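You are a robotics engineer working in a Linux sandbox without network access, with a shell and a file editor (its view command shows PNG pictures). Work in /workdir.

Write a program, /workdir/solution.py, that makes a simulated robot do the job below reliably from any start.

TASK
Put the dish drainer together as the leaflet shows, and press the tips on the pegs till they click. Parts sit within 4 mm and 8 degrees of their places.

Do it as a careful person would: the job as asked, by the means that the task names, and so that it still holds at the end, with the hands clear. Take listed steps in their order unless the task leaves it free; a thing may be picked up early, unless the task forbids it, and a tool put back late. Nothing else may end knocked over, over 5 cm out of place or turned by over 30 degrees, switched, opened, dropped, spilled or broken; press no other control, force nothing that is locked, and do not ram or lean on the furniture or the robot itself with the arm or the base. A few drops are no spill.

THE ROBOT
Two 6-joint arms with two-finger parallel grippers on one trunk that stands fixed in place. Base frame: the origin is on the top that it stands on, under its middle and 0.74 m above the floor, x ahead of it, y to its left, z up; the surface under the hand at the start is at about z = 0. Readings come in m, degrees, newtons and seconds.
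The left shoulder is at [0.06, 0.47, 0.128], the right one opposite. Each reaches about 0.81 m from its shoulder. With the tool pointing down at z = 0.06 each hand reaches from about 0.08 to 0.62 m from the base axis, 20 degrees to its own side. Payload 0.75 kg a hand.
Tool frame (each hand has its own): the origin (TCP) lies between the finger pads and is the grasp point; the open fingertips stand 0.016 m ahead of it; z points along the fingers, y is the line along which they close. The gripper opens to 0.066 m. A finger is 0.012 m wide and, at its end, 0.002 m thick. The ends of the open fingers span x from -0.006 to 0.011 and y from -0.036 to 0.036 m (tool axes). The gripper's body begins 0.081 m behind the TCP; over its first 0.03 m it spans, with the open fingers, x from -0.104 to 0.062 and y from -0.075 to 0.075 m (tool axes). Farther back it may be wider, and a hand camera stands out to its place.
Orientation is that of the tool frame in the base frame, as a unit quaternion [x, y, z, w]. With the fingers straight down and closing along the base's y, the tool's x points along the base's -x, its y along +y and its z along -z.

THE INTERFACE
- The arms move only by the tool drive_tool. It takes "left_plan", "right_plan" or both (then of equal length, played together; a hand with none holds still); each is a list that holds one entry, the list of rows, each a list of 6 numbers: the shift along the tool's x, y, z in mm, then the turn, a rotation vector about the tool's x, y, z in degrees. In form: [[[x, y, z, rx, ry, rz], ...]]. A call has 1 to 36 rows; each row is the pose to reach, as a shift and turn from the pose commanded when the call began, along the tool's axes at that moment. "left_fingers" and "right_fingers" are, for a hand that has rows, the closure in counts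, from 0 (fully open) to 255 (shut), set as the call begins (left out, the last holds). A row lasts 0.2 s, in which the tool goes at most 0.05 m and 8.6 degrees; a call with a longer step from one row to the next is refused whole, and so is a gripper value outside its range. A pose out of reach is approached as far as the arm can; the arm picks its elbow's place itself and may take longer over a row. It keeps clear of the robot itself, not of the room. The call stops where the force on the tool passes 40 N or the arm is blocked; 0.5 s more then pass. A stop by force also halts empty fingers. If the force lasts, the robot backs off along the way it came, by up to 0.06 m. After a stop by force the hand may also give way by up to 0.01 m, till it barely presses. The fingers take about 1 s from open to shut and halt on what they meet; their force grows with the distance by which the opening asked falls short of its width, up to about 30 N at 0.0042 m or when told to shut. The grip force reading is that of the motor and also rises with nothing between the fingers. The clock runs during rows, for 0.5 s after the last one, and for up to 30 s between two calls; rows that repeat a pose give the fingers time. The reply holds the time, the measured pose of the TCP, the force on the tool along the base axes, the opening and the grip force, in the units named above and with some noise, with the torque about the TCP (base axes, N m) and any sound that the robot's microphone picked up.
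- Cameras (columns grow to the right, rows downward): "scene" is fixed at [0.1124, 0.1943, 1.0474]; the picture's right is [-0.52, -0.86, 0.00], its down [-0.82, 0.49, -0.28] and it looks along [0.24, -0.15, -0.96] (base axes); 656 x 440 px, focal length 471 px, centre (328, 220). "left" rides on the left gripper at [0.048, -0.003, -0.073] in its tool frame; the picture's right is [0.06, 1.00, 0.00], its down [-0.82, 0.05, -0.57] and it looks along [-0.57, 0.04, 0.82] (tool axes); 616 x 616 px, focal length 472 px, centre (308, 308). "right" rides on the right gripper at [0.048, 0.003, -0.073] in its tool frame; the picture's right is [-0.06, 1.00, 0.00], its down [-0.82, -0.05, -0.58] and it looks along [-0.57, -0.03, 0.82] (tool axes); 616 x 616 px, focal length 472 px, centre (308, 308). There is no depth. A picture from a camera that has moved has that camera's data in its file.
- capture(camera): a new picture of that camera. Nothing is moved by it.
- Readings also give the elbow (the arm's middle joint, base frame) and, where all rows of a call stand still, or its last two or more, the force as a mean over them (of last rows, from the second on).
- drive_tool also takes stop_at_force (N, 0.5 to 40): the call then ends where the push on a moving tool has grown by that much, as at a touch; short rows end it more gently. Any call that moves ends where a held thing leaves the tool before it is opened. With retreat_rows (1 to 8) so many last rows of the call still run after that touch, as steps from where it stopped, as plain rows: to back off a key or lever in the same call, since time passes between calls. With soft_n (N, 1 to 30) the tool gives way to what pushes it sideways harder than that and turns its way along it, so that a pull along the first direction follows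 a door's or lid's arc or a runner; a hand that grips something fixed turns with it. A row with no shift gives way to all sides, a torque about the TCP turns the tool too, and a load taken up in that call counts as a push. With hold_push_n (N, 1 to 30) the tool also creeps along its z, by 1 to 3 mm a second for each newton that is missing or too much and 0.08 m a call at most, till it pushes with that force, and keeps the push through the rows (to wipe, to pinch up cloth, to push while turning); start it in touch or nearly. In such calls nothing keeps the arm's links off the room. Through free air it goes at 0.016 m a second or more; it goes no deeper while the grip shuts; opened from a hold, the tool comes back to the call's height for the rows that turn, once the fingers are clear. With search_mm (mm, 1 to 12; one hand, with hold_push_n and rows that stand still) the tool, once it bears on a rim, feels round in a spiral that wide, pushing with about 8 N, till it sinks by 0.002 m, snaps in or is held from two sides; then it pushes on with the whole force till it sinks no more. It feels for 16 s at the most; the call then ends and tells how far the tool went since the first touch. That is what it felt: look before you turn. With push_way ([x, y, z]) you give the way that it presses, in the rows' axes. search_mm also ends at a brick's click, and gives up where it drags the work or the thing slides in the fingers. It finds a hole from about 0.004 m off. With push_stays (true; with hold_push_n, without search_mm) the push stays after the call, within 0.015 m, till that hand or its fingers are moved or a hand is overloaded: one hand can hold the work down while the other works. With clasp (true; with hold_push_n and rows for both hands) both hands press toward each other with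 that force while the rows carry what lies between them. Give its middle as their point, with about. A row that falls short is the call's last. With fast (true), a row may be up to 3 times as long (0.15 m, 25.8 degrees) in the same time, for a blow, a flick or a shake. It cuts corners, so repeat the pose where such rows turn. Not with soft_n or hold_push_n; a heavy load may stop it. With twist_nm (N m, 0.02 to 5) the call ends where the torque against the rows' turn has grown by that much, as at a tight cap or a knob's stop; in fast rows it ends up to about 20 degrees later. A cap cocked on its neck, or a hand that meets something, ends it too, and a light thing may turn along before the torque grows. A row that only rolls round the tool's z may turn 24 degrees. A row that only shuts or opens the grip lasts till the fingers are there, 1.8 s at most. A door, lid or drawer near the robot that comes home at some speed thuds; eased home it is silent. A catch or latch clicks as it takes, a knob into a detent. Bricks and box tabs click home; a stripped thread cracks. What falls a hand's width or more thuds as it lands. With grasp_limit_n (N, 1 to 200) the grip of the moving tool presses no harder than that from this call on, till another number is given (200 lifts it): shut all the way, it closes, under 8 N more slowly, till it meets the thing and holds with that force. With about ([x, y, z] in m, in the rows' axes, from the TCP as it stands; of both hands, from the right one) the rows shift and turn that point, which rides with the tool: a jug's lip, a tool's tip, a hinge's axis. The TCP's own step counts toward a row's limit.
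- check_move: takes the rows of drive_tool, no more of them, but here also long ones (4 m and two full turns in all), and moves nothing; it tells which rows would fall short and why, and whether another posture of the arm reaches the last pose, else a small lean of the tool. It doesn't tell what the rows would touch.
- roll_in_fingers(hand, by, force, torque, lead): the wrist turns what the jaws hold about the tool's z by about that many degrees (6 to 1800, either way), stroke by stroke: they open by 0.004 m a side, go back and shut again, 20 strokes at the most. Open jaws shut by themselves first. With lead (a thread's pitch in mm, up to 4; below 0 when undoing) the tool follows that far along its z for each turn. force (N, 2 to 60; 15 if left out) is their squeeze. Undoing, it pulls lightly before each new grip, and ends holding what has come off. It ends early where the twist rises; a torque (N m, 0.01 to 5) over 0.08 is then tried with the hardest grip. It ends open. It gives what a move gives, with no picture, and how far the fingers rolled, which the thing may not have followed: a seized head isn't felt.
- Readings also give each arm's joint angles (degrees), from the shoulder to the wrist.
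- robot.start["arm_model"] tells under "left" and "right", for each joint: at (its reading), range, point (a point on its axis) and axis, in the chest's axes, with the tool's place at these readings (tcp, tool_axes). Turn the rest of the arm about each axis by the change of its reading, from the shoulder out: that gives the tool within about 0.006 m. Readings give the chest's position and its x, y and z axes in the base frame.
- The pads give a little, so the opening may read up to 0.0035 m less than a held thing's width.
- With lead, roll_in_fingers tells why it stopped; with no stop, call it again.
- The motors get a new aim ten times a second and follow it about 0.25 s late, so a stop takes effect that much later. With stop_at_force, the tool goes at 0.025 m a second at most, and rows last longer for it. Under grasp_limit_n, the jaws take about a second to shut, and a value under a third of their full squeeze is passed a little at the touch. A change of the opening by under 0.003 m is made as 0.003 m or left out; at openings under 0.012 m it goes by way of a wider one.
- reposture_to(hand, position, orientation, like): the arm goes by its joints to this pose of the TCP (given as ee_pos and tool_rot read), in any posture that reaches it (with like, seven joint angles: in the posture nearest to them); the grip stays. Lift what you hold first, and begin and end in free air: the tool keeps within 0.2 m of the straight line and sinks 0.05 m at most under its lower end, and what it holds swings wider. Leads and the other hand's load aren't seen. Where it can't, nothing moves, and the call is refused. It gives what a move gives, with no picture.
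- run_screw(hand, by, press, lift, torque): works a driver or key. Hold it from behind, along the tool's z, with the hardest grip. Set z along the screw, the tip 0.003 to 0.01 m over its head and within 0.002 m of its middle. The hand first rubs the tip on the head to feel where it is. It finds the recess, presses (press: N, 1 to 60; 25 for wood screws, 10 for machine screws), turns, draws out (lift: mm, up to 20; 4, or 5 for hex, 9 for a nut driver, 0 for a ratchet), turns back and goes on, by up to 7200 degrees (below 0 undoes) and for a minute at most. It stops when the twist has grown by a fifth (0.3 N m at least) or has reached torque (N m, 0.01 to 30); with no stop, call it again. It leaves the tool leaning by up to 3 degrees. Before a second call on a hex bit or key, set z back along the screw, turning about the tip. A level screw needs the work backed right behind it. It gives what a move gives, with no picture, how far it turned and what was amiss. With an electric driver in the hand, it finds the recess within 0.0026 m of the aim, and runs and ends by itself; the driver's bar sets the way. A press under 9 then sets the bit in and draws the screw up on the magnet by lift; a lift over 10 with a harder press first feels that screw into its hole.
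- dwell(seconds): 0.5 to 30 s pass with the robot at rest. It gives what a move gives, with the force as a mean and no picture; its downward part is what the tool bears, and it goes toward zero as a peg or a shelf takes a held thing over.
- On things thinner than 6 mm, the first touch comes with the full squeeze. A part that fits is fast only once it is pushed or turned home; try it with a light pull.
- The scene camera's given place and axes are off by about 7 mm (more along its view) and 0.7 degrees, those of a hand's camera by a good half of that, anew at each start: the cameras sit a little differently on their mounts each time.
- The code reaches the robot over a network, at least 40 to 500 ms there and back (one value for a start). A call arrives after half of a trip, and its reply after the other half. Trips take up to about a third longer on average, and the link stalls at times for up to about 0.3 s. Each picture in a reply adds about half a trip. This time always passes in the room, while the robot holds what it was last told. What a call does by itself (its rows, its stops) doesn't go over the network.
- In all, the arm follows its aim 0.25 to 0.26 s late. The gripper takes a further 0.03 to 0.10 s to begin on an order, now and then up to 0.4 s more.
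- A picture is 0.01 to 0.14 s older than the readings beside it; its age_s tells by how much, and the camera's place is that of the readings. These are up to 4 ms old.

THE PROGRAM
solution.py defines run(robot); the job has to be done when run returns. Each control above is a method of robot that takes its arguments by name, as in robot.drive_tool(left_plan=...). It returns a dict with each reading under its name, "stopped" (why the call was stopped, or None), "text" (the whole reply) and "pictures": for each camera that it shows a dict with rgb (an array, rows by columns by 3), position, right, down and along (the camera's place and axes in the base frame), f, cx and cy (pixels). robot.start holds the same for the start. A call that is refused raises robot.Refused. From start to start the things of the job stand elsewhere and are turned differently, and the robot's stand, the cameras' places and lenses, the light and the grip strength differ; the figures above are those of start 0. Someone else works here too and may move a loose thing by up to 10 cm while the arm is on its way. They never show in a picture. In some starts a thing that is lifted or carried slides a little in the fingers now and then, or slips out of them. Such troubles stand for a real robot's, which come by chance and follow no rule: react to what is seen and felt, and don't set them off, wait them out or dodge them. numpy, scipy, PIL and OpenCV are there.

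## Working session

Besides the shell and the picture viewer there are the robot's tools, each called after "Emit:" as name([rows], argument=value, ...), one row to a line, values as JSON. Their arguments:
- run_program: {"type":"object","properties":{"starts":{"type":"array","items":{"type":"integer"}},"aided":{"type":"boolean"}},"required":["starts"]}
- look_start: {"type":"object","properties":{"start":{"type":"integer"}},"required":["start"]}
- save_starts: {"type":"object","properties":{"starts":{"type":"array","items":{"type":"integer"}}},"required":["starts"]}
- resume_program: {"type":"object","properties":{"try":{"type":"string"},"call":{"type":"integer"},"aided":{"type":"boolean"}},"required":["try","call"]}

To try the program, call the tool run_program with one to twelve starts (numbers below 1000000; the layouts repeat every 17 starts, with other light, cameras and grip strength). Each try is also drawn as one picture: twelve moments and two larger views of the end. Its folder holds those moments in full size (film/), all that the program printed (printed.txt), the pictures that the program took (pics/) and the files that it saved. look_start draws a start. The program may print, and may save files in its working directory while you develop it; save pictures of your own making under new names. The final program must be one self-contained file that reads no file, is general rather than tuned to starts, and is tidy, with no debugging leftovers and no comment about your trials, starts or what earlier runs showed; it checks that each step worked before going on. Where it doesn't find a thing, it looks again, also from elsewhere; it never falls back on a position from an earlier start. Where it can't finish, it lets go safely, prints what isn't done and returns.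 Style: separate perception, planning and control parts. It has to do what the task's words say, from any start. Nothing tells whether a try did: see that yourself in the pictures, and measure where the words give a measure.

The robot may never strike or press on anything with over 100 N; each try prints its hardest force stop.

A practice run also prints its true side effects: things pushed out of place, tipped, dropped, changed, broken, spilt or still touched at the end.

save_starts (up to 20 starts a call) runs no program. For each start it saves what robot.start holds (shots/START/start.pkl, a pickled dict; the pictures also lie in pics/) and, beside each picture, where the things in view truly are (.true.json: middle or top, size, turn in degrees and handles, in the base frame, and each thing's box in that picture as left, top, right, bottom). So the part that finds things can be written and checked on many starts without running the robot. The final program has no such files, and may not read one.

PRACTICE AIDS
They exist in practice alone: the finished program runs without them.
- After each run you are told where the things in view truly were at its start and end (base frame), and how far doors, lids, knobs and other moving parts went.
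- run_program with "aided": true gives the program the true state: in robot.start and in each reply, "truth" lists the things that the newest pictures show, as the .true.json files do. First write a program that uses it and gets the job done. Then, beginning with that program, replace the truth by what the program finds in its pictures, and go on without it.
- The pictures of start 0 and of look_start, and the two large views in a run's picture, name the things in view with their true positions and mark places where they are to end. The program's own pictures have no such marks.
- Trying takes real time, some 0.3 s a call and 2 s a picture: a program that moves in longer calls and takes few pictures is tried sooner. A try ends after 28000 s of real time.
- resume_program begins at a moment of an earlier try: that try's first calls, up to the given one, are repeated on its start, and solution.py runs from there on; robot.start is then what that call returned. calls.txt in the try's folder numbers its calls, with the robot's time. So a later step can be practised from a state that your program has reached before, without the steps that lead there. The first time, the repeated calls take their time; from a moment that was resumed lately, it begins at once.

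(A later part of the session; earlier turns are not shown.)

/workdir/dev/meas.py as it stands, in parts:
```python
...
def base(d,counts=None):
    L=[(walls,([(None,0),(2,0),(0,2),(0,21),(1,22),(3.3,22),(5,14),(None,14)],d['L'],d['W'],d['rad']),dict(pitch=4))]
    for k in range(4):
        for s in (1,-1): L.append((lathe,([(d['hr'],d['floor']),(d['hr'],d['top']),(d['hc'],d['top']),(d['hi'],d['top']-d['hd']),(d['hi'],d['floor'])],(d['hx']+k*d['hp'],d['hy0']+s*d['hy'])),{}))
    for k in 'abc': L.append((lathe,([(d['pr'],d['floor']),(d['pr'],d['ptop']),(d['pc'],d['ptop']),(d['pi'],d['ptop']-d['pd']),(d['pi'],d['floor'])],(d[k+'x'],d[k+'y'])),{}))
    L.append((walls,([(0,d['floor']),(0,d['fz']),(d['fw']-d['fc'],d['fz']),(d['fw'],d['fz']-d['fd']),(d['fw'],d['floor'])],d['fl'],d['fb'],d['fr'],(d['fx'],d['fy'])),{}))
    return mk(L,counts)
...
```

Emit:
run_program(starts=[75,76,77,78,79,80,81,82,83,84,85,86], aided=false)

```text
start 75: the program ran to its end; ended at 727 s after 426 calls; force stops 0; side effects: none; picture: runs/040_start75/film.png
truly, at the start (base frame, m): drainer base middle [0.319, 0.035, 0.017], turned -91.0 degrees; tall plate hoop middle [0.274, 0.372, 0.072], turned -81.0 degrees; tall plate hoop middle [0.287, 0.293, 0.072], turned -81.0 degrees; low plate hoop middle [0.267, 0.412, 0.054], turned -81.0 degrees; low plate hoop middle [0.281, 0.333, 0.054], turned -81.0 degrees; glass peg middle [0.429, -0.197, 0.077], turned -65.0 degrees; glass peg middle [0.448, -0.238, 0.077], turned -65.0 degrees; glass peg middle [0.468, -0.278, 0.077], turned -65.0 degrees; cutlery cup middle [0.173, -0.339, 0.045], turned 85.0 degrees; cup divider middle [0.489, -0.323, 0.074], turned -65.0 degrees; peg tip middle [0.501, -0.114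, 0.011], turned -166.0 degrees; peg tip middle [0.175, -0.171, 0.011], turned -88.0 degrees; peg tip middle [0.311, -0.241, 0.011], turned 133.0 degrees; peg holder middle [0.461, -0.265, 0.021], turned -65.0 degrees; drainer leaflet middle [0.637, 0.094, 0.133], turned -90.0 degrees; hoop holder middle [0.277, 0.352, 0.021], turned -81.0 degrees
truly, at the end (base frame, m): drainer base middle [0.319, 0.036, 0.017], turned -91.0 degrees; tall plate hoop middle [0.32, 0.161, 0.068], turned -91.0 degrees; tall plate hoop middle [0.32, 0.128, 0.068], turned -91.0 degrees; low plate hoop middle [0.32, 0.095, 0.05], turned -91.0 degrees; low plate hoop middle [0.319, 0.062, 0.05], turned -91.0 degrees; glass peg middle [0.268, 0.006, 0.073], turned -76.0 degrees; glass peg middle [0.263, -0.073, 0.073], turned -30.0 degrees; glass peg middle [0.368, 0.005, 0.073], turned -76.0 degrees; cutlery cup middle [0.356, -0.07, 0.059], turned 89.0 degrees; cup divider middle [0.356, -0.07, 0.074], turned 89.0 degrees; peg tip middle [0.369, 0.005, 0.133], turned -152.0 degrees; peg tip middle [0.263, -0.073, 0.133], turned -104.0 degrees; peg tip middle [0.268, 0.006, 0.133], turned 27.0 degrees; hoop holder middle [0.276, 0.353, 0.021], turned -80.0 degrees; carbon cartridge middle [0.4, -0.745, 0.056], turned -90.0 degrees; peg holder middle [0.46, -0.266, 0.021], turned -64.0 degrees
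The drainer is put together.

start 76: the program ran to its end; ended at 884 s after 446 calls; force stops 0; side effects: none; picture: runs/040_start76/film.png
truly, at the start (base frame, m): drainer base middle [0.336, 0.055, 0.017], turned -96.0 degrees; tall plate hoop middle [0.38, 0.359, 0.072], turned -74.0 degrees; tall plate hoop middle [0.403, 0.282, 0.072], turned -74.0 degrees; low plate hoop middle [0.369, 0.397, 0.054], turned -74.0 degrees; low plate hoop middle [0.391, 0.321, 0.054], turned -74.0 degrees; glass peg middle [0.485, -0.218, 0.077], turned -116.0 degrees; glass peg middle [0.465, -0.258, 0.077], turned -116.0 degrees; glass peg middle [0.446, -0.299, 0.077], turned -116.0 degrees; cutlery cup middle [0.146, -0.07, 0.045], turned 178.0 degrees; cup divider middle [0.424, -0.343, 0.074], turned -116.0 degrees; peg tip middle [0.463, -0.415, 0.011], turned 6.0 degrees; peg holder middle [0.452, -0.285, 0.021], turned -116.0 degrees; drainer leaflet middle [0.61, 0.101, 0.133], turned -87.0 degrees; hoop holder middle [0.386, 0.34, 0.021], turned -74.0 degrees
truly, at the end (base frame, m): drainer base middle [0.336, 0.055, 0.017], turned -96.0 degrees; tall plate hoop middle [0.351, 0.183, 0.068], turned -96.0 degrees; tall plate hoop middle [0.346, 0.146, 0.068], turned -96.0 degrees; low plate hoop middle [0.343, 0.114, 0.05], turned -96.0 degrees; low plate hoop middle [0.34, 0.081, 0.05], turned -96.0 degrees; glass peg middle [0.269, -0.048, 0.073], turned -79.0 degrees; glass peg middle [0.383, 0.02, 0.073], turned -79.0 degrees; glass peg middle [0.283, 0.031, 0.073], turned -56.0 degrees; cutlery cup middle [0.362, -0.054, 0.059], turned 84.0 degrees; cup divider middle [0.363, -0.053, 0.074], turned -96.0 degrees; peg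 tip middle [0.383, 0.02, 0.133], turned 11.0 degrees; peg tip middle [0.269, -0.048, 0.133], turned 60.0 degrees; peg tip middle [0.283, 0.031, 0.133], turned 54.0 degrees; hoop holder middle [0.384, 0.34, 0.021], turned -73.0 degrees; peg holder middle [0.451, -0.285, 0.021], turned -116.0 degrees
The drainer is put together.

start 77: the program ran to its end; ended at 799 s after 454 calls; force stops 0; side effects: none; picture: runs/040_start77/film.png
truly, at the start (base frame, m): drainer base middle [0.237, 0.0, 0.017], turned 10.0 degrees; tall plate hoop middle [0.267, 0.346, 0.072], turned -66.0 degrees; tall plate hoop middle [0.299, 0.273, 0.072], turned -66.0 degrees; low plate hoop middle [0.251, 0.383, 0.054], turned -66.0 degrees; low plate hoop middle [0.283, 0.31, 0.054], turned -66.0 degrees; glass peg middle [0.379, -0.204, 0.077], turned -92.0 degrees; glass peg middle [0.377, -0.249, 0.077], turned -92.0 degrees; glass peg middle [0.376, -0.294, 0.077], turned -92.0 degrees; cutlery cup middle [0.179, -0.298, 0.045], turned 78.0 degrees; cup divider middle [0.374, -0.342, 0.074], turned -92.0 degrees; peg tip middle [0.201, -0.156, 0.011], turned 13.0 degrees; peg tip middle [0.452, -0.269, 0.011], turned -33.0 degrees; peg tip middle [0.243, -0.196, 0.011], turned -139.0 degrees; drainer leaflet middle [0.574, 0.018, 0.133], turned -97.0 degrees; peg holder middle [0.376, -0.279, 0.021], turned -92.0 degrees; hoop holder middle [0.275, 0.328, 0.021], turned -66.0 degrees
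truly, at the end (base frame, m): drainer base middle [0.237, 0.0, 0.017], turned 10.0 degrees; tall plate hoop middle [0.114, -0.021, 0.068], turned -170.0 degrees; tall plate hoop middle [0.147, -0.016, 0.068], turned -170.0 degrees; low plate hoop middle [0.179, -0.011, 0.05], turned -171.0 degrees; low plate hoop middle [0.212, -0.005, 0.05], turned -170.0 degrees; glass peg middle [0.275, -0.044, 0.073], turned -78.0 degrees; glass peg middle [0.355, -0.036, 0.073], turned -66.0 degrees; glass peg middle [0.258, 0.054, 0.073], turned -59.0 degrees; cutlery cup middle [0.334, 0.054, 0.059], turned -171.0 degrees; cup divider middle [0.335, 0.054, 0.074], turned -171.0 degrees; peg tip middle [0.275, -0.044, 0.133], turned 23.0 degrees; peg tip middle [0.258, 0.054, 0.133], turned 3.0 degrees; peg tip middle [0.355, -0.036, 0.133], turned -133.0 degrees; hoop holder middle [0.274, 0.328, 0.021], turned -67.0 degrees; peg holder middle [0.375, -0.279, 0.021], turned -92.0 degrees
Setback: the tip 1 isn't where it was.
The drainer is put together.

start 78: the program ran to its end; ended at 800 s after 464 calls; force stops 0; side effects: none; picture: runs/040_start78/film.png
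truly, at the start (base frame, m): drainer base middle [0.228, -0.036, 0.017], turned 87.0 degrees; tall plate hoop middle [0.34, 0.335, 0.072], turned -114.0 degrees; tall plate hoop middle [0.308, 0.262, 0.072], turned -114.0 degrees; low plate hoop middle [0.356, 0.372, 0.054], turned -114.0 degrees; low plate hoop middle [0.324, 0.298, 0.054], turned -114.0 degrees; glass peg middle [0.417, -0.187, 0.077], turned -75.0 degrees; glass peg middle [0.429, -0.231, 0.077], turned -75.0 degrees; glass peg middle [0.441, -0.274, 0.077], turned -75.0 degrees; cutlery cup middle [0.211, -0.294, 0.045], turned 29.0 degrees; cup divider middle [0.454, -0.321, 0.074], turned -75.0 degrees; peg tip middle [0.324, -0.246, 0.011], turned -88.0 degrees; peg tip middle [0.423, 0.114, 0.011], turned -12.0 degrees; peg tip middle [0.54, -0.291, 0.011], turned -87.0 degrees; peg holder middle [0.437, -0.26, 0.021], turned -75.0 degrees; drainer leaflet middle [0.599, 0.072, 0.133], turned -88.0 degrees; hoop holder middle [0.332, 0.317, 0.021], turned -114.0 degrees
truly, at the end (base frame, m): drainer base middle [0.228, -0.036, 0.017], turned 87.0 degrees; tall plate hoop middle [0.221, -0.164, 0.068], turned -93.0 degrees; tall plate hoop middle [0.224, -0.127, 0.068], turned -93.0 degrees; low plate hoop middle [0.225, -0.095, 0.05], turned 86.0 degrees; low plate hoop middle [0.227, -0.062, 0.05], turned -94.0 degrees; glass peg middle [0.18, -0.003, 0.073], turned -63.0 degrees; glass peg middle [0.28, -0.008, 0.073], turned -48.0 degrees; glass peg middle [0.288, 0.072, 0.073], turned -48.0 degrees; cutlery cup middle [0.195, 0.071, 0.059], turned 88.0 degrees; cup divider middle [0.195, 0.071, 0.074], turned -92.0 degrees; peg tip middle [0.28, -0.008, 0.133], turned -136.0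 degrees; peg tip middle [0.18, -0.003, 0.133], turned -44.0 degrees; peg tip middle [0.288, 0.072, 0.133], turned -29.0 degrees; hoop holder middle [0.331, 0.317, 0.021], turned -114.0 degrees; peg holder middle [0.437, -0.261, 0.021], turned -74.0 degrees; carbon cartridge middle [0.4, -0.745, 0.056], turned -90.0 degrees
The drainer is put together.

start 79: the program ran to its end; ended at 762 s after 444 calls; force stops 0; side effects: none; picture: runs/040_start79/film.png
truly, at the start (base frame, m): drainer base middle [0.253, 0.029, 0.017], turned -13.0 degrees; tall plate hoop middle [0.461, 0.297, 0.072], turned -100.0 degrees; tall plate hoop middle [0.447, 0.218, 0.072], turned -100.0 degrees; low plate hoop middle [0.468, 0.336, 0.054], turned -100.0 degrees; low plate hoop middle [0.454, 0.258, 0.054], turned -100.0 degrees; glass peg middle [0.449, -0.185, 0.077], turned -83.0 degrees; glass peg middle [0.455, -0.229, 0.077], turned -83.0 degrees; glass peg middle [0.46, -0.274, 0.077], turned -83.0 degrees; cutlery cup middle [0.196, -0.167, 0.045], turned 129.0 degrees; cup divider middle [0.466, -0.323, 0.074], turned -83.0 degrees; peg tip middle [0.356, -0.366, 0.011], turned 65.0 degrees; peg tip middle [0.486, 0.061, 0.011], turned -48.0 degrees; peg tip middle [0.47, -0.042, 0.011], turned -168.0 degrees; hoop holder middle [0.458, 0.277, 0.021], turned -100.0 degrees; peg holder middle [0.459, -0.259, 0.021], turned -83.0 degrees; drainer leaflet middle [0.664, 0.105, 0.133], turned -89.0 degrees
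truly, at the end (base frame, m): drainer base middle [0.253, 0.029, 0.017], turned -13.0 degrees; tall plate hoop middle [0.132, 0.058, 0.068], turned 167.0 degrees; tall plate hoop middle [0.164, 0.05, 0.068], turned 167.0 degrees; low plate hoop middle [0.196, 0.043, 0.05], turned 166.0 degrees; low plate hoop middle [0.228, 0.035, 0.05], turned 167.0 degrees; glass peg middle [0.271, -0.026, 0.073], turned -73.0 degrees; glass peg middle [0.348, -0.049, 0.073], turned -58.0 degrees; glass peg middle [0.294, 0.071, 0.073], turned -44.0 degrees; cutlery cup middle [0.364, 0.042, 0.059], turned 168.0 degrees; cup divider middle [0.364, 0.042, 0.074], turned 168.0 degrees; peg tip middle [0.271, -0.026, 0.133], turned 112.0 degrees; peg tip middle [0.294, 0.071, 0.133], turned -61.0 degrees; peg tip middle [0.348, -0.049, 0.133], turned -151.0 degrees; hoop holder middle [0.457, 0.278, 0.021], turned -100.0 degrees; carbon cartridge middle [0.4, -0.745, 0.056], turned -90.0 degrees; peg holder middle [0.457, -0.26, 0.021], turned -83.0 degrees
The drainer is put together.

start 80: the program ran to its end; ended at 950 s after 482 calls; force stops 0; side effects: none; picture: runs/040_start80/film.png
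truly, at the start (base frame, m): drainer base middle [0.369, 0.048, 0.017], turned 85.0 degrees; tall plate hoop middle [0.282, 0.351, 0.072], turned -77.0 degrees; tall plate hoop middle [0.3, 0.273, 0.072], turned -77.0 degrees; low plate hoop middle [0.273, 0.389, 0.054], turned -77.0 degrees; low plate hoop middle [0.291, 0.312, 0.054], turned -77.0 degrees; glass peg middle [0.437, -0.176, 0.077], turned -92.0 degrees; glass peg middle [0.435, -0.221, 0.077], turned -92.0 degrees; glass peg middle [0.433, -0.266, 0.077], turned -92.0 degrees; cutlery cup middle [0.444, -0.44, 0.045], turned -7.0 degrees; cup divider middle [0.431, -0.315, 0.074], turned -92.0 degrees; peg tip middle [0.656, -0.241, 0.011], turned 179.0 degrees; peg tip middle [0.296, -0.42, 0.011], turned 91.0 degrees; peg tip middle [0.243, -0.38, 0.011], turned -120.0 degrees; peg holder middle [0.434, -0.251, 0.021], turned -92.0 degrees; hoop holder middle [0.286, 0.331, 0.021], turned -77.0 degrees; drainer leaflet middle [0.648, 0.043, 0.133], turned -87.0 degrees
truly, at the end (base frame, m): drainer base middle [0.369, 0.048, 0.017], turned 85.0 degrees; tall plate hoop middle [0.36, -0.046, 0.068], turned 85.0 degrees; tall plate hoop middle [0.358, -0.078, 0.068], turned -95.0 degrees; low plate hoop middle [0.364, -0.011, 0.05], turned -95.0 degrees; low plate hoop middle [0.367, 0.022, 0.05], turned -95.0 degrees; glass peg middle [0.422, 0.073, 0.073], turned -41.0 degrees; glass peg middle [0.322, 0.082, 0.073], turned -51.0 degrees; glass peg middle [0.434, 0.152, 0.073], turned -141.0 degrees; cutlery cup middle [0.341, 0.156, 0.059], turned 84.0 degrees; cup divider middle [0.342, 0.155, 0.074], turned -96.0 degrees; peg tip middle [0.422, 0.073, 0.133], turned -106.0 degrees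; peg tip middle [0.434, 0.152, 0.133], turned 178.0 degrees; peg tip middle [0.322, 0.082, 0.133], turned 131.0 degrees; hoop holder middle [0.287, 0.331, 0.021], turned -77.0 degrees; peg holder middle [0.434, -0.25, 0.021], turned -93.0 degrees
Setback: the tip 3 isn't where it was.
The drainer is put together.

start 81: the program ran to its end; ended at 781 s after 448 calls; force stops 0; side effects: none; picture: runs/040_start81/film.png
truly, at the start (base frame, m): drainer base middle [0.223, 0.057, 0.017], turned -90.0 degrees; tall plate hoop middle [0.303, 0.354, 0.072], turned -120.0 degrees; tall plate hoop middle [0.263, 0.285, 0.072], turned -120.0 degrees; low plate hoop middle [0.323, 0.389, 0.054], turned -120.0 degrees; low plate hoop middle [0.283, 0.319, 0.054], turned -120.0 degrees; glass peg middle [0.322, -0.213, 0.077], turned -53.0 degrees; glass peg middle [0.349, -0.249, 0.077], turned -53.0 degrees; cutlery cup middle [0.285, -0.47, 0.045], turned -84.0 degrees; cup divider middle [0.379, -0.288, 0.074], turned -53.0 degrees; peg tip middle [0.213, -0.189, 0.011], turned 1.0 degrees; peg tip middle [0.387, -0.028, 0.011], turned -101.0 degrees; peg tip middle [0.27, -0.378, 0.011], turned 69.0 degrees; drainer leaflet middle [0.535, 0.113, 0.133], turned -89.0 degrees; peg holder middle [0.34, -0.237, 0.021], turned -53.0 degrees; hoop holder middle [0.293, 0.337, 0.021], turned -120.0 degrees
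truly, at the end (base frame, m): drainer base middle [0.223, 0.057, 0.017], turned -90.0 degrees; tall plate hoop middle [0.222, 0.182, 0.068], turned -90.0 degrees; tall plate hoop middle [0.222, 0.149, 0.068], turned -90.0 degrees; low plate hoop middle [0.222, 0.116, 0.05], turned -90.0 degrees; low plate hoop middle [0.223, 0.083, 0.05], turned -90.0 degrees; glass peg middle [0.173, 0.026, 0.073], turned -59.0 degrees; glass peg middle [0.169, -0.053, 0.073], turned -30.0 degrees; glass peg middle [0.273, 0.027, 0.073], turned -73.0 degrees; cutlery cup middle [0.261, -0.048, 0.059], turned -89.0 degrees; cup divider middle [0.261, -0.047, 0.074], turned 91.0 degrees; peg tip middle [0.273, 0.027, 0.133], turned 0.0 degrees; peg tip middle [0.169, -0.053, 0.133], turned -86.0 degrees; peg tip middle [0.173, 0.026, 0.133], turned -172.0 degrees; hoop holder middle [0.292, 0.338, 0.021], turned -121.0 degrees; carbon cartridge middle [0.3, -0.745, 0.056], turned -90.0 degrees; peg holder middle [0.339, -0.238, 0.021], turned -53.0 degrees
The drainer is put together.

start 82: the program ran to its end; ended at 848 s after 461 calls; force stops 0; side effects: none; picture: runs/040_start82/film.png
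truly, at the start (base frame, m): drainer base middle [0.312, 0.019, 0.017], turned 15.0 degrees; tall plate hoop middle [0.224, 0.33, 0.072], turned -67.0 degrees; tall plate hoop middle [0.255, 0.256, 0.072], turned -67.0 degrees; low plate hoop middle [0.209, 0.367, 0.054], turned -67.0 degrees; low plate hoop middle [0.24, 0.293, 0.054], turned -67.0 degrees; glass peg middle [0.376, -0.215, 0.077], turned -96.0 degrees; glass peg middle [0.371, -0.26, 0.077], turned -96.0 degrees; glass peg middle [0.367, -0.305, 0.077], turned -96.0 degrees; cutlery cup middle [0.131, -0.241, 0.045], turned -118.0 degrees; cup divider middle [0.362, -0.353, 0.074], turned -96.0 degrees; peg tip middle [0.283, -0.207, 0.011], turned -34.0 degrees; peg tip middle [0.1, -0.339, 0.011], turned 100.0 degrees; peg tip middle [0.588, -0.286, 0.011], turned -14.0 degrees; peg holder middle [0.368, -0.29, 0.021], turned -96.0 degrees; hoop holder middle [0.232, 0.311, 0.021], turned -67.0 degrees; drainer leaflet middle [0.625, -0.025, 0.133], turned -90.0 degrees
truly, at the end (base frame, m): drainer base middle [0.312, 0.019, 0.017], turned 15.0 degrees; tall plate hoop middle [0.224, -0.005, 0.068], turned 15.0 degrees; tall plate hoop middle [0.195, -0.013, 0.068], turned -165.0 degrees; low plate hoop middle [0.287, 0.012, 0.05], turned 15.0 degrees; low plate hoop middle [0.256, 0.003, 0.05], turned -165.0 degrees; glass peg middle [0.355, -0.021, 0.073], turned -75.0 degrees; glass peg middle [0.433, -0.005, 0.073], turned -75.0 degrees; glass peg middle [0.328, 0.075, 0.073], turned -74.0 degrees; cutlery cup middle [0.404, 0.083, 0.059], turned 15.0 degrees; cup divider middle [0.405, 0.084, 0.074], turned -164.0 degrees; peg tip middle [0.355, -0.021, 0.133], turned -17.0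 degrees; peg tip middle [0.433, -0.005, 0.133], turned -142.0 degrees; peg tip middle [0.328, 0.076, 0.133], turned 4.0 degrees; peg holder middle [0.369, -0.291, 0.021], turned -94.0 degrees; hoop holder middle [0.232, 0.311, 0.021], turned -67.0 degrees
The drainer is put together.

start 83: the program ran to its end; ended at 915 s after 501 calls; force stops 0; side effects: none; picture: runs/040_start83/film.png
truly, at the start (base frame, m): drainer base middle [0.412, 0.041, 0.017], turned 83.0 degrees; tall plate hoop middle [0.311, 0.355, 0.072], turned -89.0 degrees; tall plate hoop middle [0.313, 0.275, 0.072], turned -89.0 degrees; low plate hoop middle [0.311, 0.395, 0.054], turned -89.0 degrees; low plate hoop middle [0.312, 0.315, 0.054], turned -89.0 degrees; glass peg middle [0.444, -0.177, 0.077], turned -84.0 degrees; glass peg middle [0.449, -0.222, 0.077], turned -84.0 degrees; glass peg middle [0.454, -0.266, 0.077], turned -84.0 degrees; cutlery cup middle [0.255, -0.41, 0.045], turned 88.0 degrees; cup divider middle [0.459, -0.315, 0.074], turned -84.0 degrees; peg tip middle [0.338, -0.222, 0.011], turned -11.0 degrees; peg tip middle [0.227, -0.316, 0.011], turned -17.0 degrees; peg holder middle [0.452, -0.252, 0.021], turned -84.0 degrees; hoop holder middle [0.312, 0.335, 0.021], turned -89.0 degrees; drainer leaflet middle [0.653, 0.017, 0.133], turned -89.0 degrees
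truly, at the end (base frame, m): drainer base middle [0.412, 0.041, 0.017], turned 83.0 degrees; tall plate hoop middle [0.396, -0.085, 0.068], turned -97.0 degrees; tall plate hoop middle [0.4, -0.05, 0.068], turned -97.0 degrees; low plate hoop middle [0.404, -0.017, 0.05], turned -97.0 degrees; low plate hoop middle [0.409, 0.015, 0.05], turned -97.0 degrees; glass peg middle [0.466, 0.065, 0.073], turned -96.0 degrees; glass peg middle [0.365, 0.077, 0.073], turned -67.0 degrees; glass peg middle [0.481, 0.143, 0.073], turned -112.0 degrees; cutlery cup middle [0.388, 0.151, 0.059], turned 83.0 degrees; cup divider middle [0.388, 0.152, 0.074], turned -97.0 degrees; peg tip middle [0.466, 0.065, 0.133], turned 175.0 degrees; peg tip middle [0.481, 0.143, 0.133], turned 81.0 degrees; peg tip middle [0.365, 0.077, 0.133], turned 152.0 degrees; hoop holder middle [0.311, 0.335, 0.021], turned -89.0 degrees; peg holder middle [0.452, -0.252, 0.021], turned -84.0 degrees; carbon cartridge middle [0.4, -0.745, 0.056], turned -90.0 degrees
Setback: the tip 3 isn't where it was.
The drainer is put together.

start 84: the program ran to its end; ended at 749 s after 440 calls; force stops 0; side effects: none; picture: runs/040_start84/film.png
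truly, at the start (base frame, m): drainer base middle [0.225, 0.026, 0.017], turned -98.0 degrees; tall plate hoop middle [0.417, 0.334, 0.072], turned -127.0 degrees; tall plate hoop middle [0.369, 0.27, 0.072], turned -127.0 degrees; low plate hoop middle [0.393, 0.302, 0.054], turned -127.0 degrees; glass peg middle [0.44, -0.165, 0.077], turned -90.0 degrees; glass peg middle [0.44, -0.21, 0.077], turned -90.0 degrees; glass peg middle [0.44, -0.255, 0.077], turned -90.0 degrees; cutlery cup middle [0.395, -0.406, 0.045], turned -63.0 degrees; cup divider middle [0.44, -0.304, 0.074], turned -90.0 degrees; peg tip middle [0.516, -0.295, 0.011], turned 75.0 degrees; peg tip middle [0.304, -0.23, 0.011], turned -19.0 degrees; peg tip middle [0.405, 0.049, 0.011], turned -24.0 degrees; peg holder middle [0.44, -0.24, 0.021], turned -90.0 degrees; hoop holder middle [0.405, 0.318, 0.021], turned -127.0 degrees; drainer leaflet middle [0.625, 0.016, 0.133], turned -89.0 degrees
truly, at the end (base frame, m): drainer base middle [0.225, 0.026, 0.017], turned -98.0 degrees; tall plate hoop middle [0.238, 0.117, 0.068], turned -98.0 degrees; tall plate hoop middle [0.243, 0.15, 0.068], turned -98.0 degrees; low plate hoop middle [0.229, 0.052, 0.05], turned -98.0 degrees; low plate hoop middle [0.234, 0.084, 0.05], turned -98.0 degrees; glass peg middle [0.171, 0.003, 0.073], turned -67.0 degrees; glass peg middle [0.155, -0.075, 0.073], turned -68.0 degrees; glass peg middle [0.27, -0.011, 0.073], turned -54.0 degrees; cutlery cup middle [0.248, -0.084, 0.059], turned -98.0 degrees; cup divider middle [0.247, -0.084, 0.074], turned -98.0 degrees; peg tip middle [0.155, -0.075, 0.133], turned 130.0 degrees; peg tip middle [0.27, -0.011, 0.133], turned 3.0 degrees; peg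 tip middle [0.171, 0.003, 0.133], turned -46.0 degrees; hoop holder middle [0.404, 0.319, 0.021], turned -126.0 degrees; peg holder middle [0.438, -0.241, 0.021], turned -90.0 degrees
The drainer is put together.

start 85: the program ran to its end; ended at 772 s after 436 calls; force stops 0; side effects: none; picture: runs/040_start85/film.png
truly, at the start (base frame, m): drainer base middle [0.345, 0.037, 0.017], turned -157.0 degrees; tall plate hoop middle [0.42, 0.382, 0.072], turned -116.0 degrees; tall plate hoop middle [0.384, 0.31, 0.072], turned -116.0 degrees; glass peg middle [0.407, -0.178, 0.077], turned -85.0 degrees; glass peg middle [0.41, -0.223, 0.077], turned -85.0 degrees; glass peg middle [0.414, -0.268, 0.077], turned -85.0 degrees; cutlery cup middle [0.247, -0.42, 0.045], turned 122.0 degrees; cup divider middle [0.418, -0.317, 0.074], turned -85.0 degrees; peg tip middle [0.147, -0.214, 0.011], turned -70.0 degrees; peg tip middle [0.323, -0.193, 0.011], turned 118.0 degrees; peg tip middle [0.53, -0.335, 0.011], turned 127.0 degrees; peg holder middle [0.413, -0.253, 0.021], turned -85.0 degrees; hoop holder middle [0.411, 0.364, 0.021], turned -116.0 degrees; drainer leaflet middle [0.671, 0.061, 0.133], turned -91.0 degrees
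truly, at the end (base frame, m): drainer base middle [0.345, 0.037, 0.017], turned -157.0 degrees; tall plate hoop middle [0.429, 0.073, 0.068], turned -157.0 degrees; tall plate hoop middle [0.46, 0.086, 0.068], turned -157.0 degrees; low plate hoop middle [0.369, 0.047, 0.05], turned -157.0 degrees; low plate hoop middle [0.399, 0.06, 0.05], turned -157.0 degrees; glass peg middle [0.337, -0.022, 0.073], turned -52.0 degrees; glass peg middle [0.298, 0.071, 0.073], turned -67.0 degrees; glass peg middle [0.222, 0.045, 0.073], turned -52.0 degrees; cutlery cup middle [0.263, -0.039, 0.059], turned -156.0 degrees; cup divider middle [0.263, -0.039, 0.074], turned -155.0 degrees; peg tip middle [0.222, 0.045, 0.133], turned -78.0 degrees; peg tip middle [0.298, 0.071, 0.133], turned 172.0 degrees; peg tip middle [0.337, -0.022, 0.133], turned 179.0 degrees; hoop holder middle [0.409, 0.365, 0.021], turned -117.0 degrees; peg holder middle [0.41, -0.254, 0.021], turned -85.0 degrees; carbon cartridge middle [0.4, -0.745, 0.056], turned -90.0 degrees
The drainer is put together.

start 86: the program ran to its end; ended at 997 s after 517 calls; force stops 0; side effects: none; picture: runs/040_start86/film.png
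truly, at the start (base frame, m): drainer base middle [0.241, 0.068, 0.017], turned 162.0 degrees; tall plate hoop middle [0.453, 0.335, 0.072], turned -89.0 degrees; tall plate hoop middle [0.455, 0.255, 0.072], turned -89.0 degrees; low plate hoop middle [0.452, 0.375, 0.054], turned -89.0 degrees; low plate hoop middle [0.454, 0.295, 0.054], turned -89.0 degrees; glass peg middle [0.487, -0.121, 0.077], turned -91.0 degrees; glass peg middle [0.486, -0.166, 0.077], turned -91.0 degrees; glass peg middle [0.485, -0.211, 0.077], turned -91.0 degrees; cutlery cup middle [0.261, -0.344, 0.045], turned 122.0 degrees; cup divider middle [0.484, -0.26, 0.074], turned -91.0 degrees; peg tip middle [0.262, -0.472, 0.011], turned 91.0 degrees; peg tip middle [0.41, -0.11, 0.011], turned -75.0 degrees; peg tip middle [0.426, -0.423, 0.011], turned -1.0 degrees; peg holder middle [0.485, -0.196, 0.021], turned -91.0 degrees; hoop holder middle [0.453, 0.315, 0.021], turned -89.0 degrees; drainer leaflet middle [0.648, 0.141, 0.133], turned -84.0 degrees
truly, at the end (base frame, m): drainer base middle [0.241, 0.068, 0.017], turned 162.0 degrees; tall plate hoop middle [0.36, 0.028, 0.068], turned 162.0 degrees; tall plate hoop middle [0.329, 0.039, 0.068], turned 162.0 degrees; low plate hoop middle [0.297, 0.049, 0.05], turned 162.0 degrees; low plate hoop middle [0.266, 0.06, 0.05], turned 162.0 degrees; glass peg middle [0.197, 0.029, 0.073], turned -48.0 degrees; glass peg middle [0.229, 0.125, 0.073], turned -49.0 degrees; glass peg middle [0.155, 0.155, 0.073], turned -34.0 degrees; cutlery cup middle [0.129, 0.066, 0.059], turned 161.0 degrees; cup divider middle [0.129, 0.066, 0.074], turned -19.0 degrees; peg tip middle [0.229, 0.125, 0.133], turned -4.0 degrees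; peg tip middle [0.197, 0.029, 0.133], turned 43.0 degrees; peg tip middle [0.154, 0.155, 0.133], turned -80.0 degrees; hoop holder middle [0.451, 0.316, 0.021], turned -88.0 degrees; carbon cartridge middle [0.4, -0.745, 0.056], turned -90.0 degrees; peg holder middle [0.484, -0.196, 0.021], turned -92.0 degrees
The drainer is put together.
```

```bash
cd /workdir; ls runs/040_start76; ls runs/040_start76/film | head -20; head -5 runs/040_start76/calls.txt | cut -c1-250; grep -il "snap\|click" -r runs/040_start76 --include=*.txt; cat runs/040_start76/printed.txt
```

```text
calls.txt
film
film.png
pics
printed.txt
solution.py
00_0s.png
01_39s.png
02_92s.png
03_130s.png
04_179s.png
05_252s.png
06_376s.png
07_504s.png
08_600s.png
09_675s.png
10_793s.png
11_884s.png
1 3.9 s drive_tool
2 4.9 s reposture_to
3 8.7 s drive_tool
4 9.8 s reposture_to
5 10.1 s capture
The drainer is put together.
```

View /workdir/runs/040_start76/film.png

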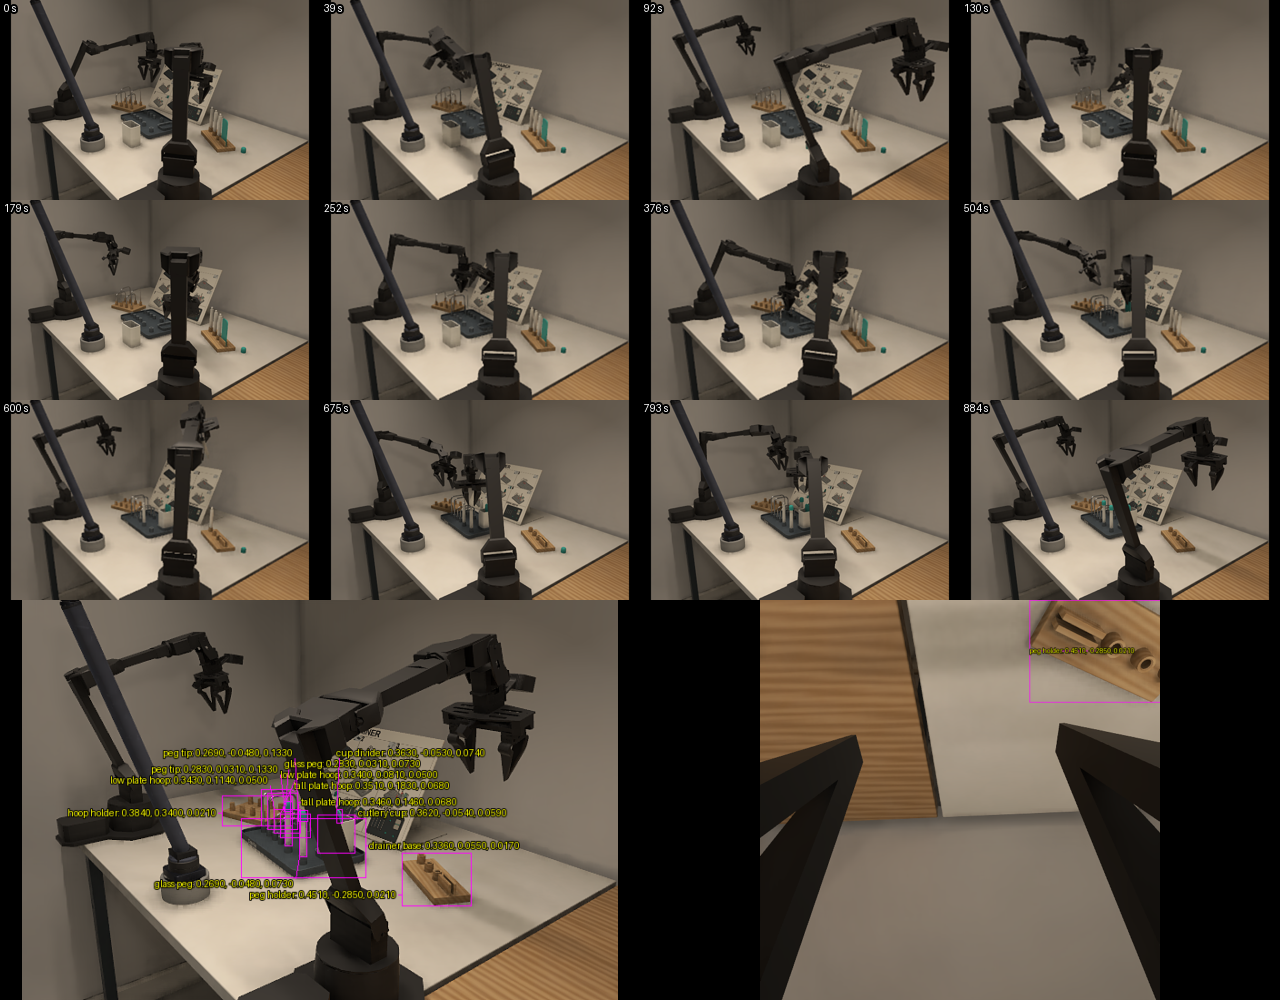

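```bash
cd /workdir; cat > dev/chk040.py <<'E'
import numpy as np
# base(x,y,yaw), tall x2, low x2, pegs x3, cup, divider, tips x3  (mm; z equal to nominal in all)
D={
75:[(319,36,-91),(320,161,-91),(320,128,-91),(320,95,-91),(319,62,-91),(268,6),(263,-73),(368,5),(356,-70,89),(356,-70,89),(369,5),(263,-73),(268,6)],
76:[(336,55,-96),(351,183,-96),(346,146,-96),(343,114,-96),(340,81,-96),(269,-48),(383,20),(283,31),(362,-54,84),(363,-53,-96),(383,20),(269,-48),(283,31)],
77:[(237,0,10),(114,-21,-170),(147,-16,-170),(179,-11,-171),(212,-5,-170),(275,-44),(355,-36),(258,54),(334,54,-171),(335,54,-171),(275,-44),(258,54),(355,-36)],
78:[(228,-36,87),(221,-164,-93),(224,-127,-93),(225,-95,86),(227,-62,-94),(180,-3),(280,-8),(288,72),(195,71,88),(195,71,-92),(280,-8),(180,-3),(288,72)],
79:[(253,29,-13),(132,58,167),(164,50,167),(196,43,166),(228,35,167),(271,-26),(348,-49),(294,71),(364,42,168),(364,42,168),(271,-26),(294,71),(348,-49)],
80:[(369,48,85),(360,-46,85),(358,-78,-95),(364,-11,-95),(367,22,-95),(422,73),(322,82),(434,152),(341,156,84),(342,155,-96),(422,73),(434,152),(322,82)],
81:[(223,57,-90),(222,182,-90),(222,149,-90),(222,116,-90),(223,83,-90),(173,26),(169,-53),(273,27),(261,-48,-89),(261,-47,91),(273,27),(169,-53),(173,26)],
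82:[(312,19,15),(224,-5,15),(195,-13,-165),(287,12,15),(256,3,-165),(355,-21),(433,-5),(328,75),(404,83,15),(405,84,-164),(355,-21),(433,-5),(328,76)],
83:[(412,41,83),(396,-85,-97),(400,-50,-97),(404,-17,-97),(409,15,-97),(466,65),(365,77),(481,143),(388,151,83),(388,152,-97),(466,65),(481,143),(365,77)],
84:[(225,26,-98),(238,117,-98),(243,150,-98),(229,52,-98),(234,84,-98),(171,3),(155,-75),(270,-11),(248,-84,-98),(247,-84,-98),(155,-75),(270,-11),(171,3)],
85:[(345,37,-157),(429,73,-157),(460,86,-157),(369,47,-157),(399,60,-157),(337,-22),(298,71),(222,45),(263,-39,-156),(263,-39,-155),(222,45),(298,71),(337,-22)],
86:[(241,68,162),(360,28,162),(329,39,162),(297,49,162),(266,60,162),(197,29),(229,125),(155,155),(129,66,161),(129,66,-19),(229,125),(197,29),(154,155)]}
P=[(30,50),(30,-50),(110,-55)]
S=[[(-125,0),(-92,0)]]*2+[[(-59,0),(-26,0)]]*2+[P]*3+[[(105,38)]]*2+[P]*3
for s,d in D.items():
    b=d[0];a=np.radians(b[2]);R=np.array([[np.cos(a),np.sin(a)],[-np.sin(a),np.cos(a)]])
    loc=[R@(np.array(p[:2])-b[:2]) for p in d[1:]]
    e=[min(np.linalg.norm(l-np.array(q)) for q in seats) for l,seats in zip(loc,S)]
    t=[abs((p[2]-b[2]+90)%180-90) for p in d[1:] if len(p)>2]
    print(s,' '.join('%.1f'%x for x in e),'| max turn',max(t),'| tall dx',['%.1f'%(l[0]) for l in loc[:2]])
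E
python dev/chk040.py
```

```text
75 1.2 0.6 0.0 0.5 1.0 0.9 0.5 0.9 0.9 0.5 0.9 1.0 | max turn 0 | tall dx ['-125.0', '-92.0']
76 4.2 0.6 0.9 1.3 1.0 0.4 0.6 1.0 0.4 0.4 1.0 0.6 | max turn 0 | tall dx ['-128.9', '-91.5']
77 0.7 0.6 0.8 0.8 0.2 0.9 0.5 1.7 2.0 0.2 0.5 0.9 | max turn 1 | tall dx ['-124.8', '-91.4']
78 3.2 1.2 0.1 0.4 0.6 0.8 1.2 0.6 0.6 0.8 0.6 1.2 | max turn 1 | tall dx ['-128.2', '-91.1']
79 1.2 0.7 0.9 0.4 0.5 0.4 0.5 0.4 0.4 0.5 0.5 0.4 | max turn 1 | tall dx ['-124.4', '-91.4']
80 2.5 1.5 0.3 0.3 0.8 0.3 1.0 0.7 1.9 0.8 1.0 0.3 | max turn 1 | tall dx ['-94.4', '-126.5']
81 1.0 1.0 1.0 0.0 1.0 1.0 0.0 0.0 1.0 0.0 1.0 1.0 | max turn 1 | tall dx ['-125.0', '-92.0']
82 0.9 3.8 0.3 1.2 1.2 0.8 0.1 0.4 1.8 1.2 0.8 0.9 | max turn 1 | tall dx ['-91.2', '-121.3']
83 2.1 0.8 1.0 0.3 0.8 1.0 1.1 1.5 2.3 0.8 1.1 1.0 | max turn 0 | tall dx ['-127.0', '-91.8']
84 0.2 0.6 0.5 0.9 0.4 0.4 0.5 0.7 1.3 0.4 0.5 0.4 | max turn 0 | tall dx ['-91.9', '-125.3']
85 0.7 0.2 0.2 0.3 1.3 0.3 0.4 0.2 0.2 0.4 0.3 1.3 | max turn 2 | tall dx ['-91.4', '-125.0']
86 1.4 0.8 0.8 0.3 0.7 1.1 1.8 1.7 1.7 1.1 0.7 0.9 | max turn 1 | tall dx ['-125.5', '-92.7']
```

```bash
cd /workdir; cat dev/harness.py; cat build.sh; cat dev/ed.py; cat dev/lg.sh; ls src dev
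```

```text
# ---------------------------------------------------------------- dev harness
import pickle, time, sys, traceback, os
np.set_printoptions(precision=2, suppress=True, linewidth=220)
LOGF = open('log.txt', 'w')
T0 = time.time()
def note(*a):
    print(*a, file=LOGF, flush=True)
log = note
CALLS, MOVES, SEEN, META, ROB = [], [], [], [], []
class Counted:
    def __init__(s, robot, n=0): s.robot, s.n, s.start, s.Refused, s.truth, s.t = robot, n, robot.start, robot.Refused, robot.start.get('truth'), 0
    def __getattr__(s, k):
        if k.startswith('__'): raise AttributeError(k)
        f = getattr(s.robot, k)
        def g(**kw):
            s.n += 1
            try: r = f(**kw)
            except s.Refused as e: log('   REFUSED', s.n, k, e); raise
            if r.get('truth'): s.truth = r['truth']
            s.t = r.get('t', s.t)
            extra = [l for l in r['text'].split('\n') if l and not l.startswith(('left_', 'right_', 'chest', 't:', 'left joints', 'right joints', 'head pan'))]
            if k == 'capture' and 'heard' in r['text']: log('   call', s.n, k, extra)
            if k != 'capture' and (extra or r.get('stopped')): log('   call', s.n, k, r.get('stopped'), extra)
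            return r
        return g
_call = Arm.call
def call(self, control, **a):
    try: _call(self, control, **a)
    finally:
        r, s = self.reply, self.side
        CALLS.append((ROB[0].n, s, r['t'], self.aim_is_sure, self.aim.copy(), self.world.belief.angles[s].copy(), r[s + '_force'], r[s + '_ft_torque'], r[s + '_finger_gap'], self.world.load(s), r[s + '_joint angles']))
Arm.call = call
_locate = locate
QUIET = [0]
def locate(shot, shape, expected, covariance, covers=(), *a, **k):
    m = _locate(shot, shape, expected, covariance, covers, *a, **k)
    if QUIET[0] or not hasattr(shot, 'number'): return m
    names = {id(v): n for n, v in SHAPES.items()}
    d = step_of(inverse(expected) @ m.M)
    if m.seen > 0: log('     pic', shot.number, shot.camera, names.get(id(shape), 'tip'), 'score %.2f seen %.0f share %.2f strain %.1f' % (m.score, m.seen, m.share, m.strain), d[:3] * 1000, np.degrees(d[3:]))
    SEEN.append((shot.number, names.get(id(shape), 'tip'), expected, covariance, m.M, m.score, [(names.get(id(c)), T) for c, T in covers if id(c) in names]))
    return m
_sightings = sightings
def sightings(world, shot, rest, *a, **k):
    QUIET[0] += 1
    try: out = _sightings(world, shot, rest, *a, **k)
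    finally: QUIET[0] -= 1
    out.sort(key=lambda item: -item[0].evidence)
    log('     search', shot.number, shot.camera, rest.kind, round(lean_of(rest.pose)), ' '.join('%.0f:%.2f/%.2f(%.0f,%.0f,%.0f|%.0f,%.0f)' % (m.evidence, m.score, m.share, *apply(T, SHAPES[rest.kind].middle) * 1000, yaw_of(T), lean_of(T)) for m, T in out[:3]))
    return out
_develop = World.develop
NPIC = [0]
def develop(self, camera, picture):
    shot = _develop(self, camera, picture); NPIC[0] += 1; shot.number = NPIC[0]
    cv2.imwrite('s%03d.png' % shot.number, shot.rgb[..., ::-1])
    META.append((shot.number, {k: v for k, v in picture.items() if k != 'rgb'}, camera, cv2.imencode('.png', shot.blocked)[1], self.pose('picture'), ROB[0].n, ROB[0].truth, {n: (self.kinds[n], self.pose(n)) for n in self.known()}, {s: (self.belief.joints(s), self.gaps[s]) for s in SIDES}))
    return shot
World.develop = develop
def flush():
    pickle.dump((META, SEEN), open('seen.pkl', 'wb')); pickle.dump((MOVES, CALLS), open('moves.pkl', 'wb'))
def show(tag, arm, goal, point=(0, 0, 0)):
    log(' ', tag, 'c%d t%.0f' % (ROB[0].n, arm.reply['t']), 'miss', (apply(arm.tool, point) - apply(goal, point)) * 1000, np.degrees(turn_vector(arm.tool[:3, :3] @ goal[:3, :3].T)).round(1), 'F', arm.reply[arm.side + '_force'], 'gap', arm.reply[arm.side + '_finger_gap'])
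def checkpoint(job):
    w = job.world; n = ROB[0].n
    if job.errand: return
    state = dict(start={k: v for k, v in ROB[0].start.items()}, n=n,
                 belief={k: v for k, v in vars(w.belief).items() if k != 'linkages'},
                 world={k: v for k, v in vars(w).items() if k not in ('linkages', 'belief')},
                 arms={s: {k: v for k, v in vars(a).items() if k not in ('robot', 'world', 'linkage', 'planner')} for s, a in job.crew.arms.items()},
                 fitted=dict(job.fitted))
    pickle.dump(state, open('ck%d.pkl' % n, 'wb')); log('CHECKPOINT', n, 'real %.0f' % (time.time() - T0), 'sim %.0f' % ROB[0].t); flush()
def make_job(robot):
    robot = Counted(robot); ROB[:] = [robot]
    if robot.start.get('t', 1) == 0 and 'arm_model' in robot.start: return Job(robot)
    state = pickle.load(open(open('/workdir/dev/resume.txt').read().strip(), 'rb'))
    robot.start, robot.n = state['start'], state['n']
    job = Job(robot); vars(job.world.belief).update(state['belief']); vars(job.world).update(state['world'])
    for s, a in job.crew.arms.items(): vars(a).update(state['arms'][s])
    job.__dict__.update(state.get('job', {}))
    job.fitted = state['fitted']
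    return job
def run(robot):
    job = make_job(robot)
    try:
        for work in (job.do, lambda: job.insist(3, job.put_away)):
            try: work()
            except Failed as trouble: print('Given up:', trouble); log('NOT FINISHED', trouble)
        if job.undone(): print('Not fitted:', job.undone())
    except SystemExit: log('EXIT')
    except Exception: log(traceback.format_exc()); raise
    finally:
        log('END real %.0f sim %.0f calls %d pics %d' % (time.time() - T0, ROB[0].t, ROB[0].n, NPIC[0])); flush()
#!/bin/bash
# build.sh [extra dev files]: concatenates src into solution.py
cd /workdir; cat src/*.py "$@" > solution.py; python -m py_compile solution.py && wc -l solution.py
import glob
def sub(p,a,b):
    p=glob.glob(f'/workdir/src/{p}*')[0] if '/' not in p else '/workdir/'+p
    s=open(p).read()
    if s.count(a)!=1: print('!!! NO UNIQUE MATCH',p,s.count(a),a[:70]); return
    open(p,'w').write(s.replace(a,b))
#!/bin/bash
# lg.sh RUN [regex]: compact view of a run's log
grep -E "${2:-^(=====|SETBACK|final|NOT|END|EXIT|LOOK|DROP|FOUND|TRUTH|Trace|   call|   REF)}" /workdir/runs/$1*/log.txt -h | sed -E 's/ t[0-9]+ miss//; s/ gap 0.0/ g/; s/([0-9]\.[0-9]{2})[0-9]{3,}/\1/g; s/np.float64//g; s/  +/ /g; s/\[ /[/g; s/ \]/]/g' | cut -c1-${3:-170}
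dev:
a1.py
a2.py
a3.py
a4.py
b0.pkl
b1.pkl
b2.pkl
b3.pkl
b4.pkl
c1.py
c2.py
c3.py
c4.py
c5.py
cal.pkl
cal2.pkl
chk040.py
drops.py
e1.py
e2.py
e3.py
e4.py
e5.py
e6.py
ed.py
f1.py
f2.py
fl.py
g1.py
g2.py
g3.py
g4.py
g5.py
harness.py
k1.py
k2.py
k3.py
kin.py
lg.sh
lib.py
m1.py
m10.py
m11.py
m12.py
m13.py
m14.py
m2.py
m3.py
m4.py
m5.py
m6.py
m7.py
m8.py
m9.py
meas.py
mont.py
n1.py
n2.py
n3.py
p1.py
p10.py
p11.py
p12.py
p2.py
p3.py
p4.py
p5.py
p6.py
p7.py
p8.py
p9.py
pd.py
q1.py
q2.py
r1.py
r2.py
r3.py
r4.py
resume.txt
s1.py
see.py
shapes0.py
shift.py
sl.py
sl2.py
sl3.py
st.py
t1.py
t10.py
t11.py
t2.py
t3.py
t4.py
t5.py
t6.py
t7.py
t8.py
t9.py
tp.py
tq.py
u.py
unused.py
x0.py
x1.py
xlib.py

src:
a1_geometry.py
a2_linkage.py
b_shapes.py
c_vision.py
d_belief.py
e_world.py
f_search.py
g_planner.py
h_grasps.py
i_arm.py
j_scout.py
k_handle.py
l_job.py
```

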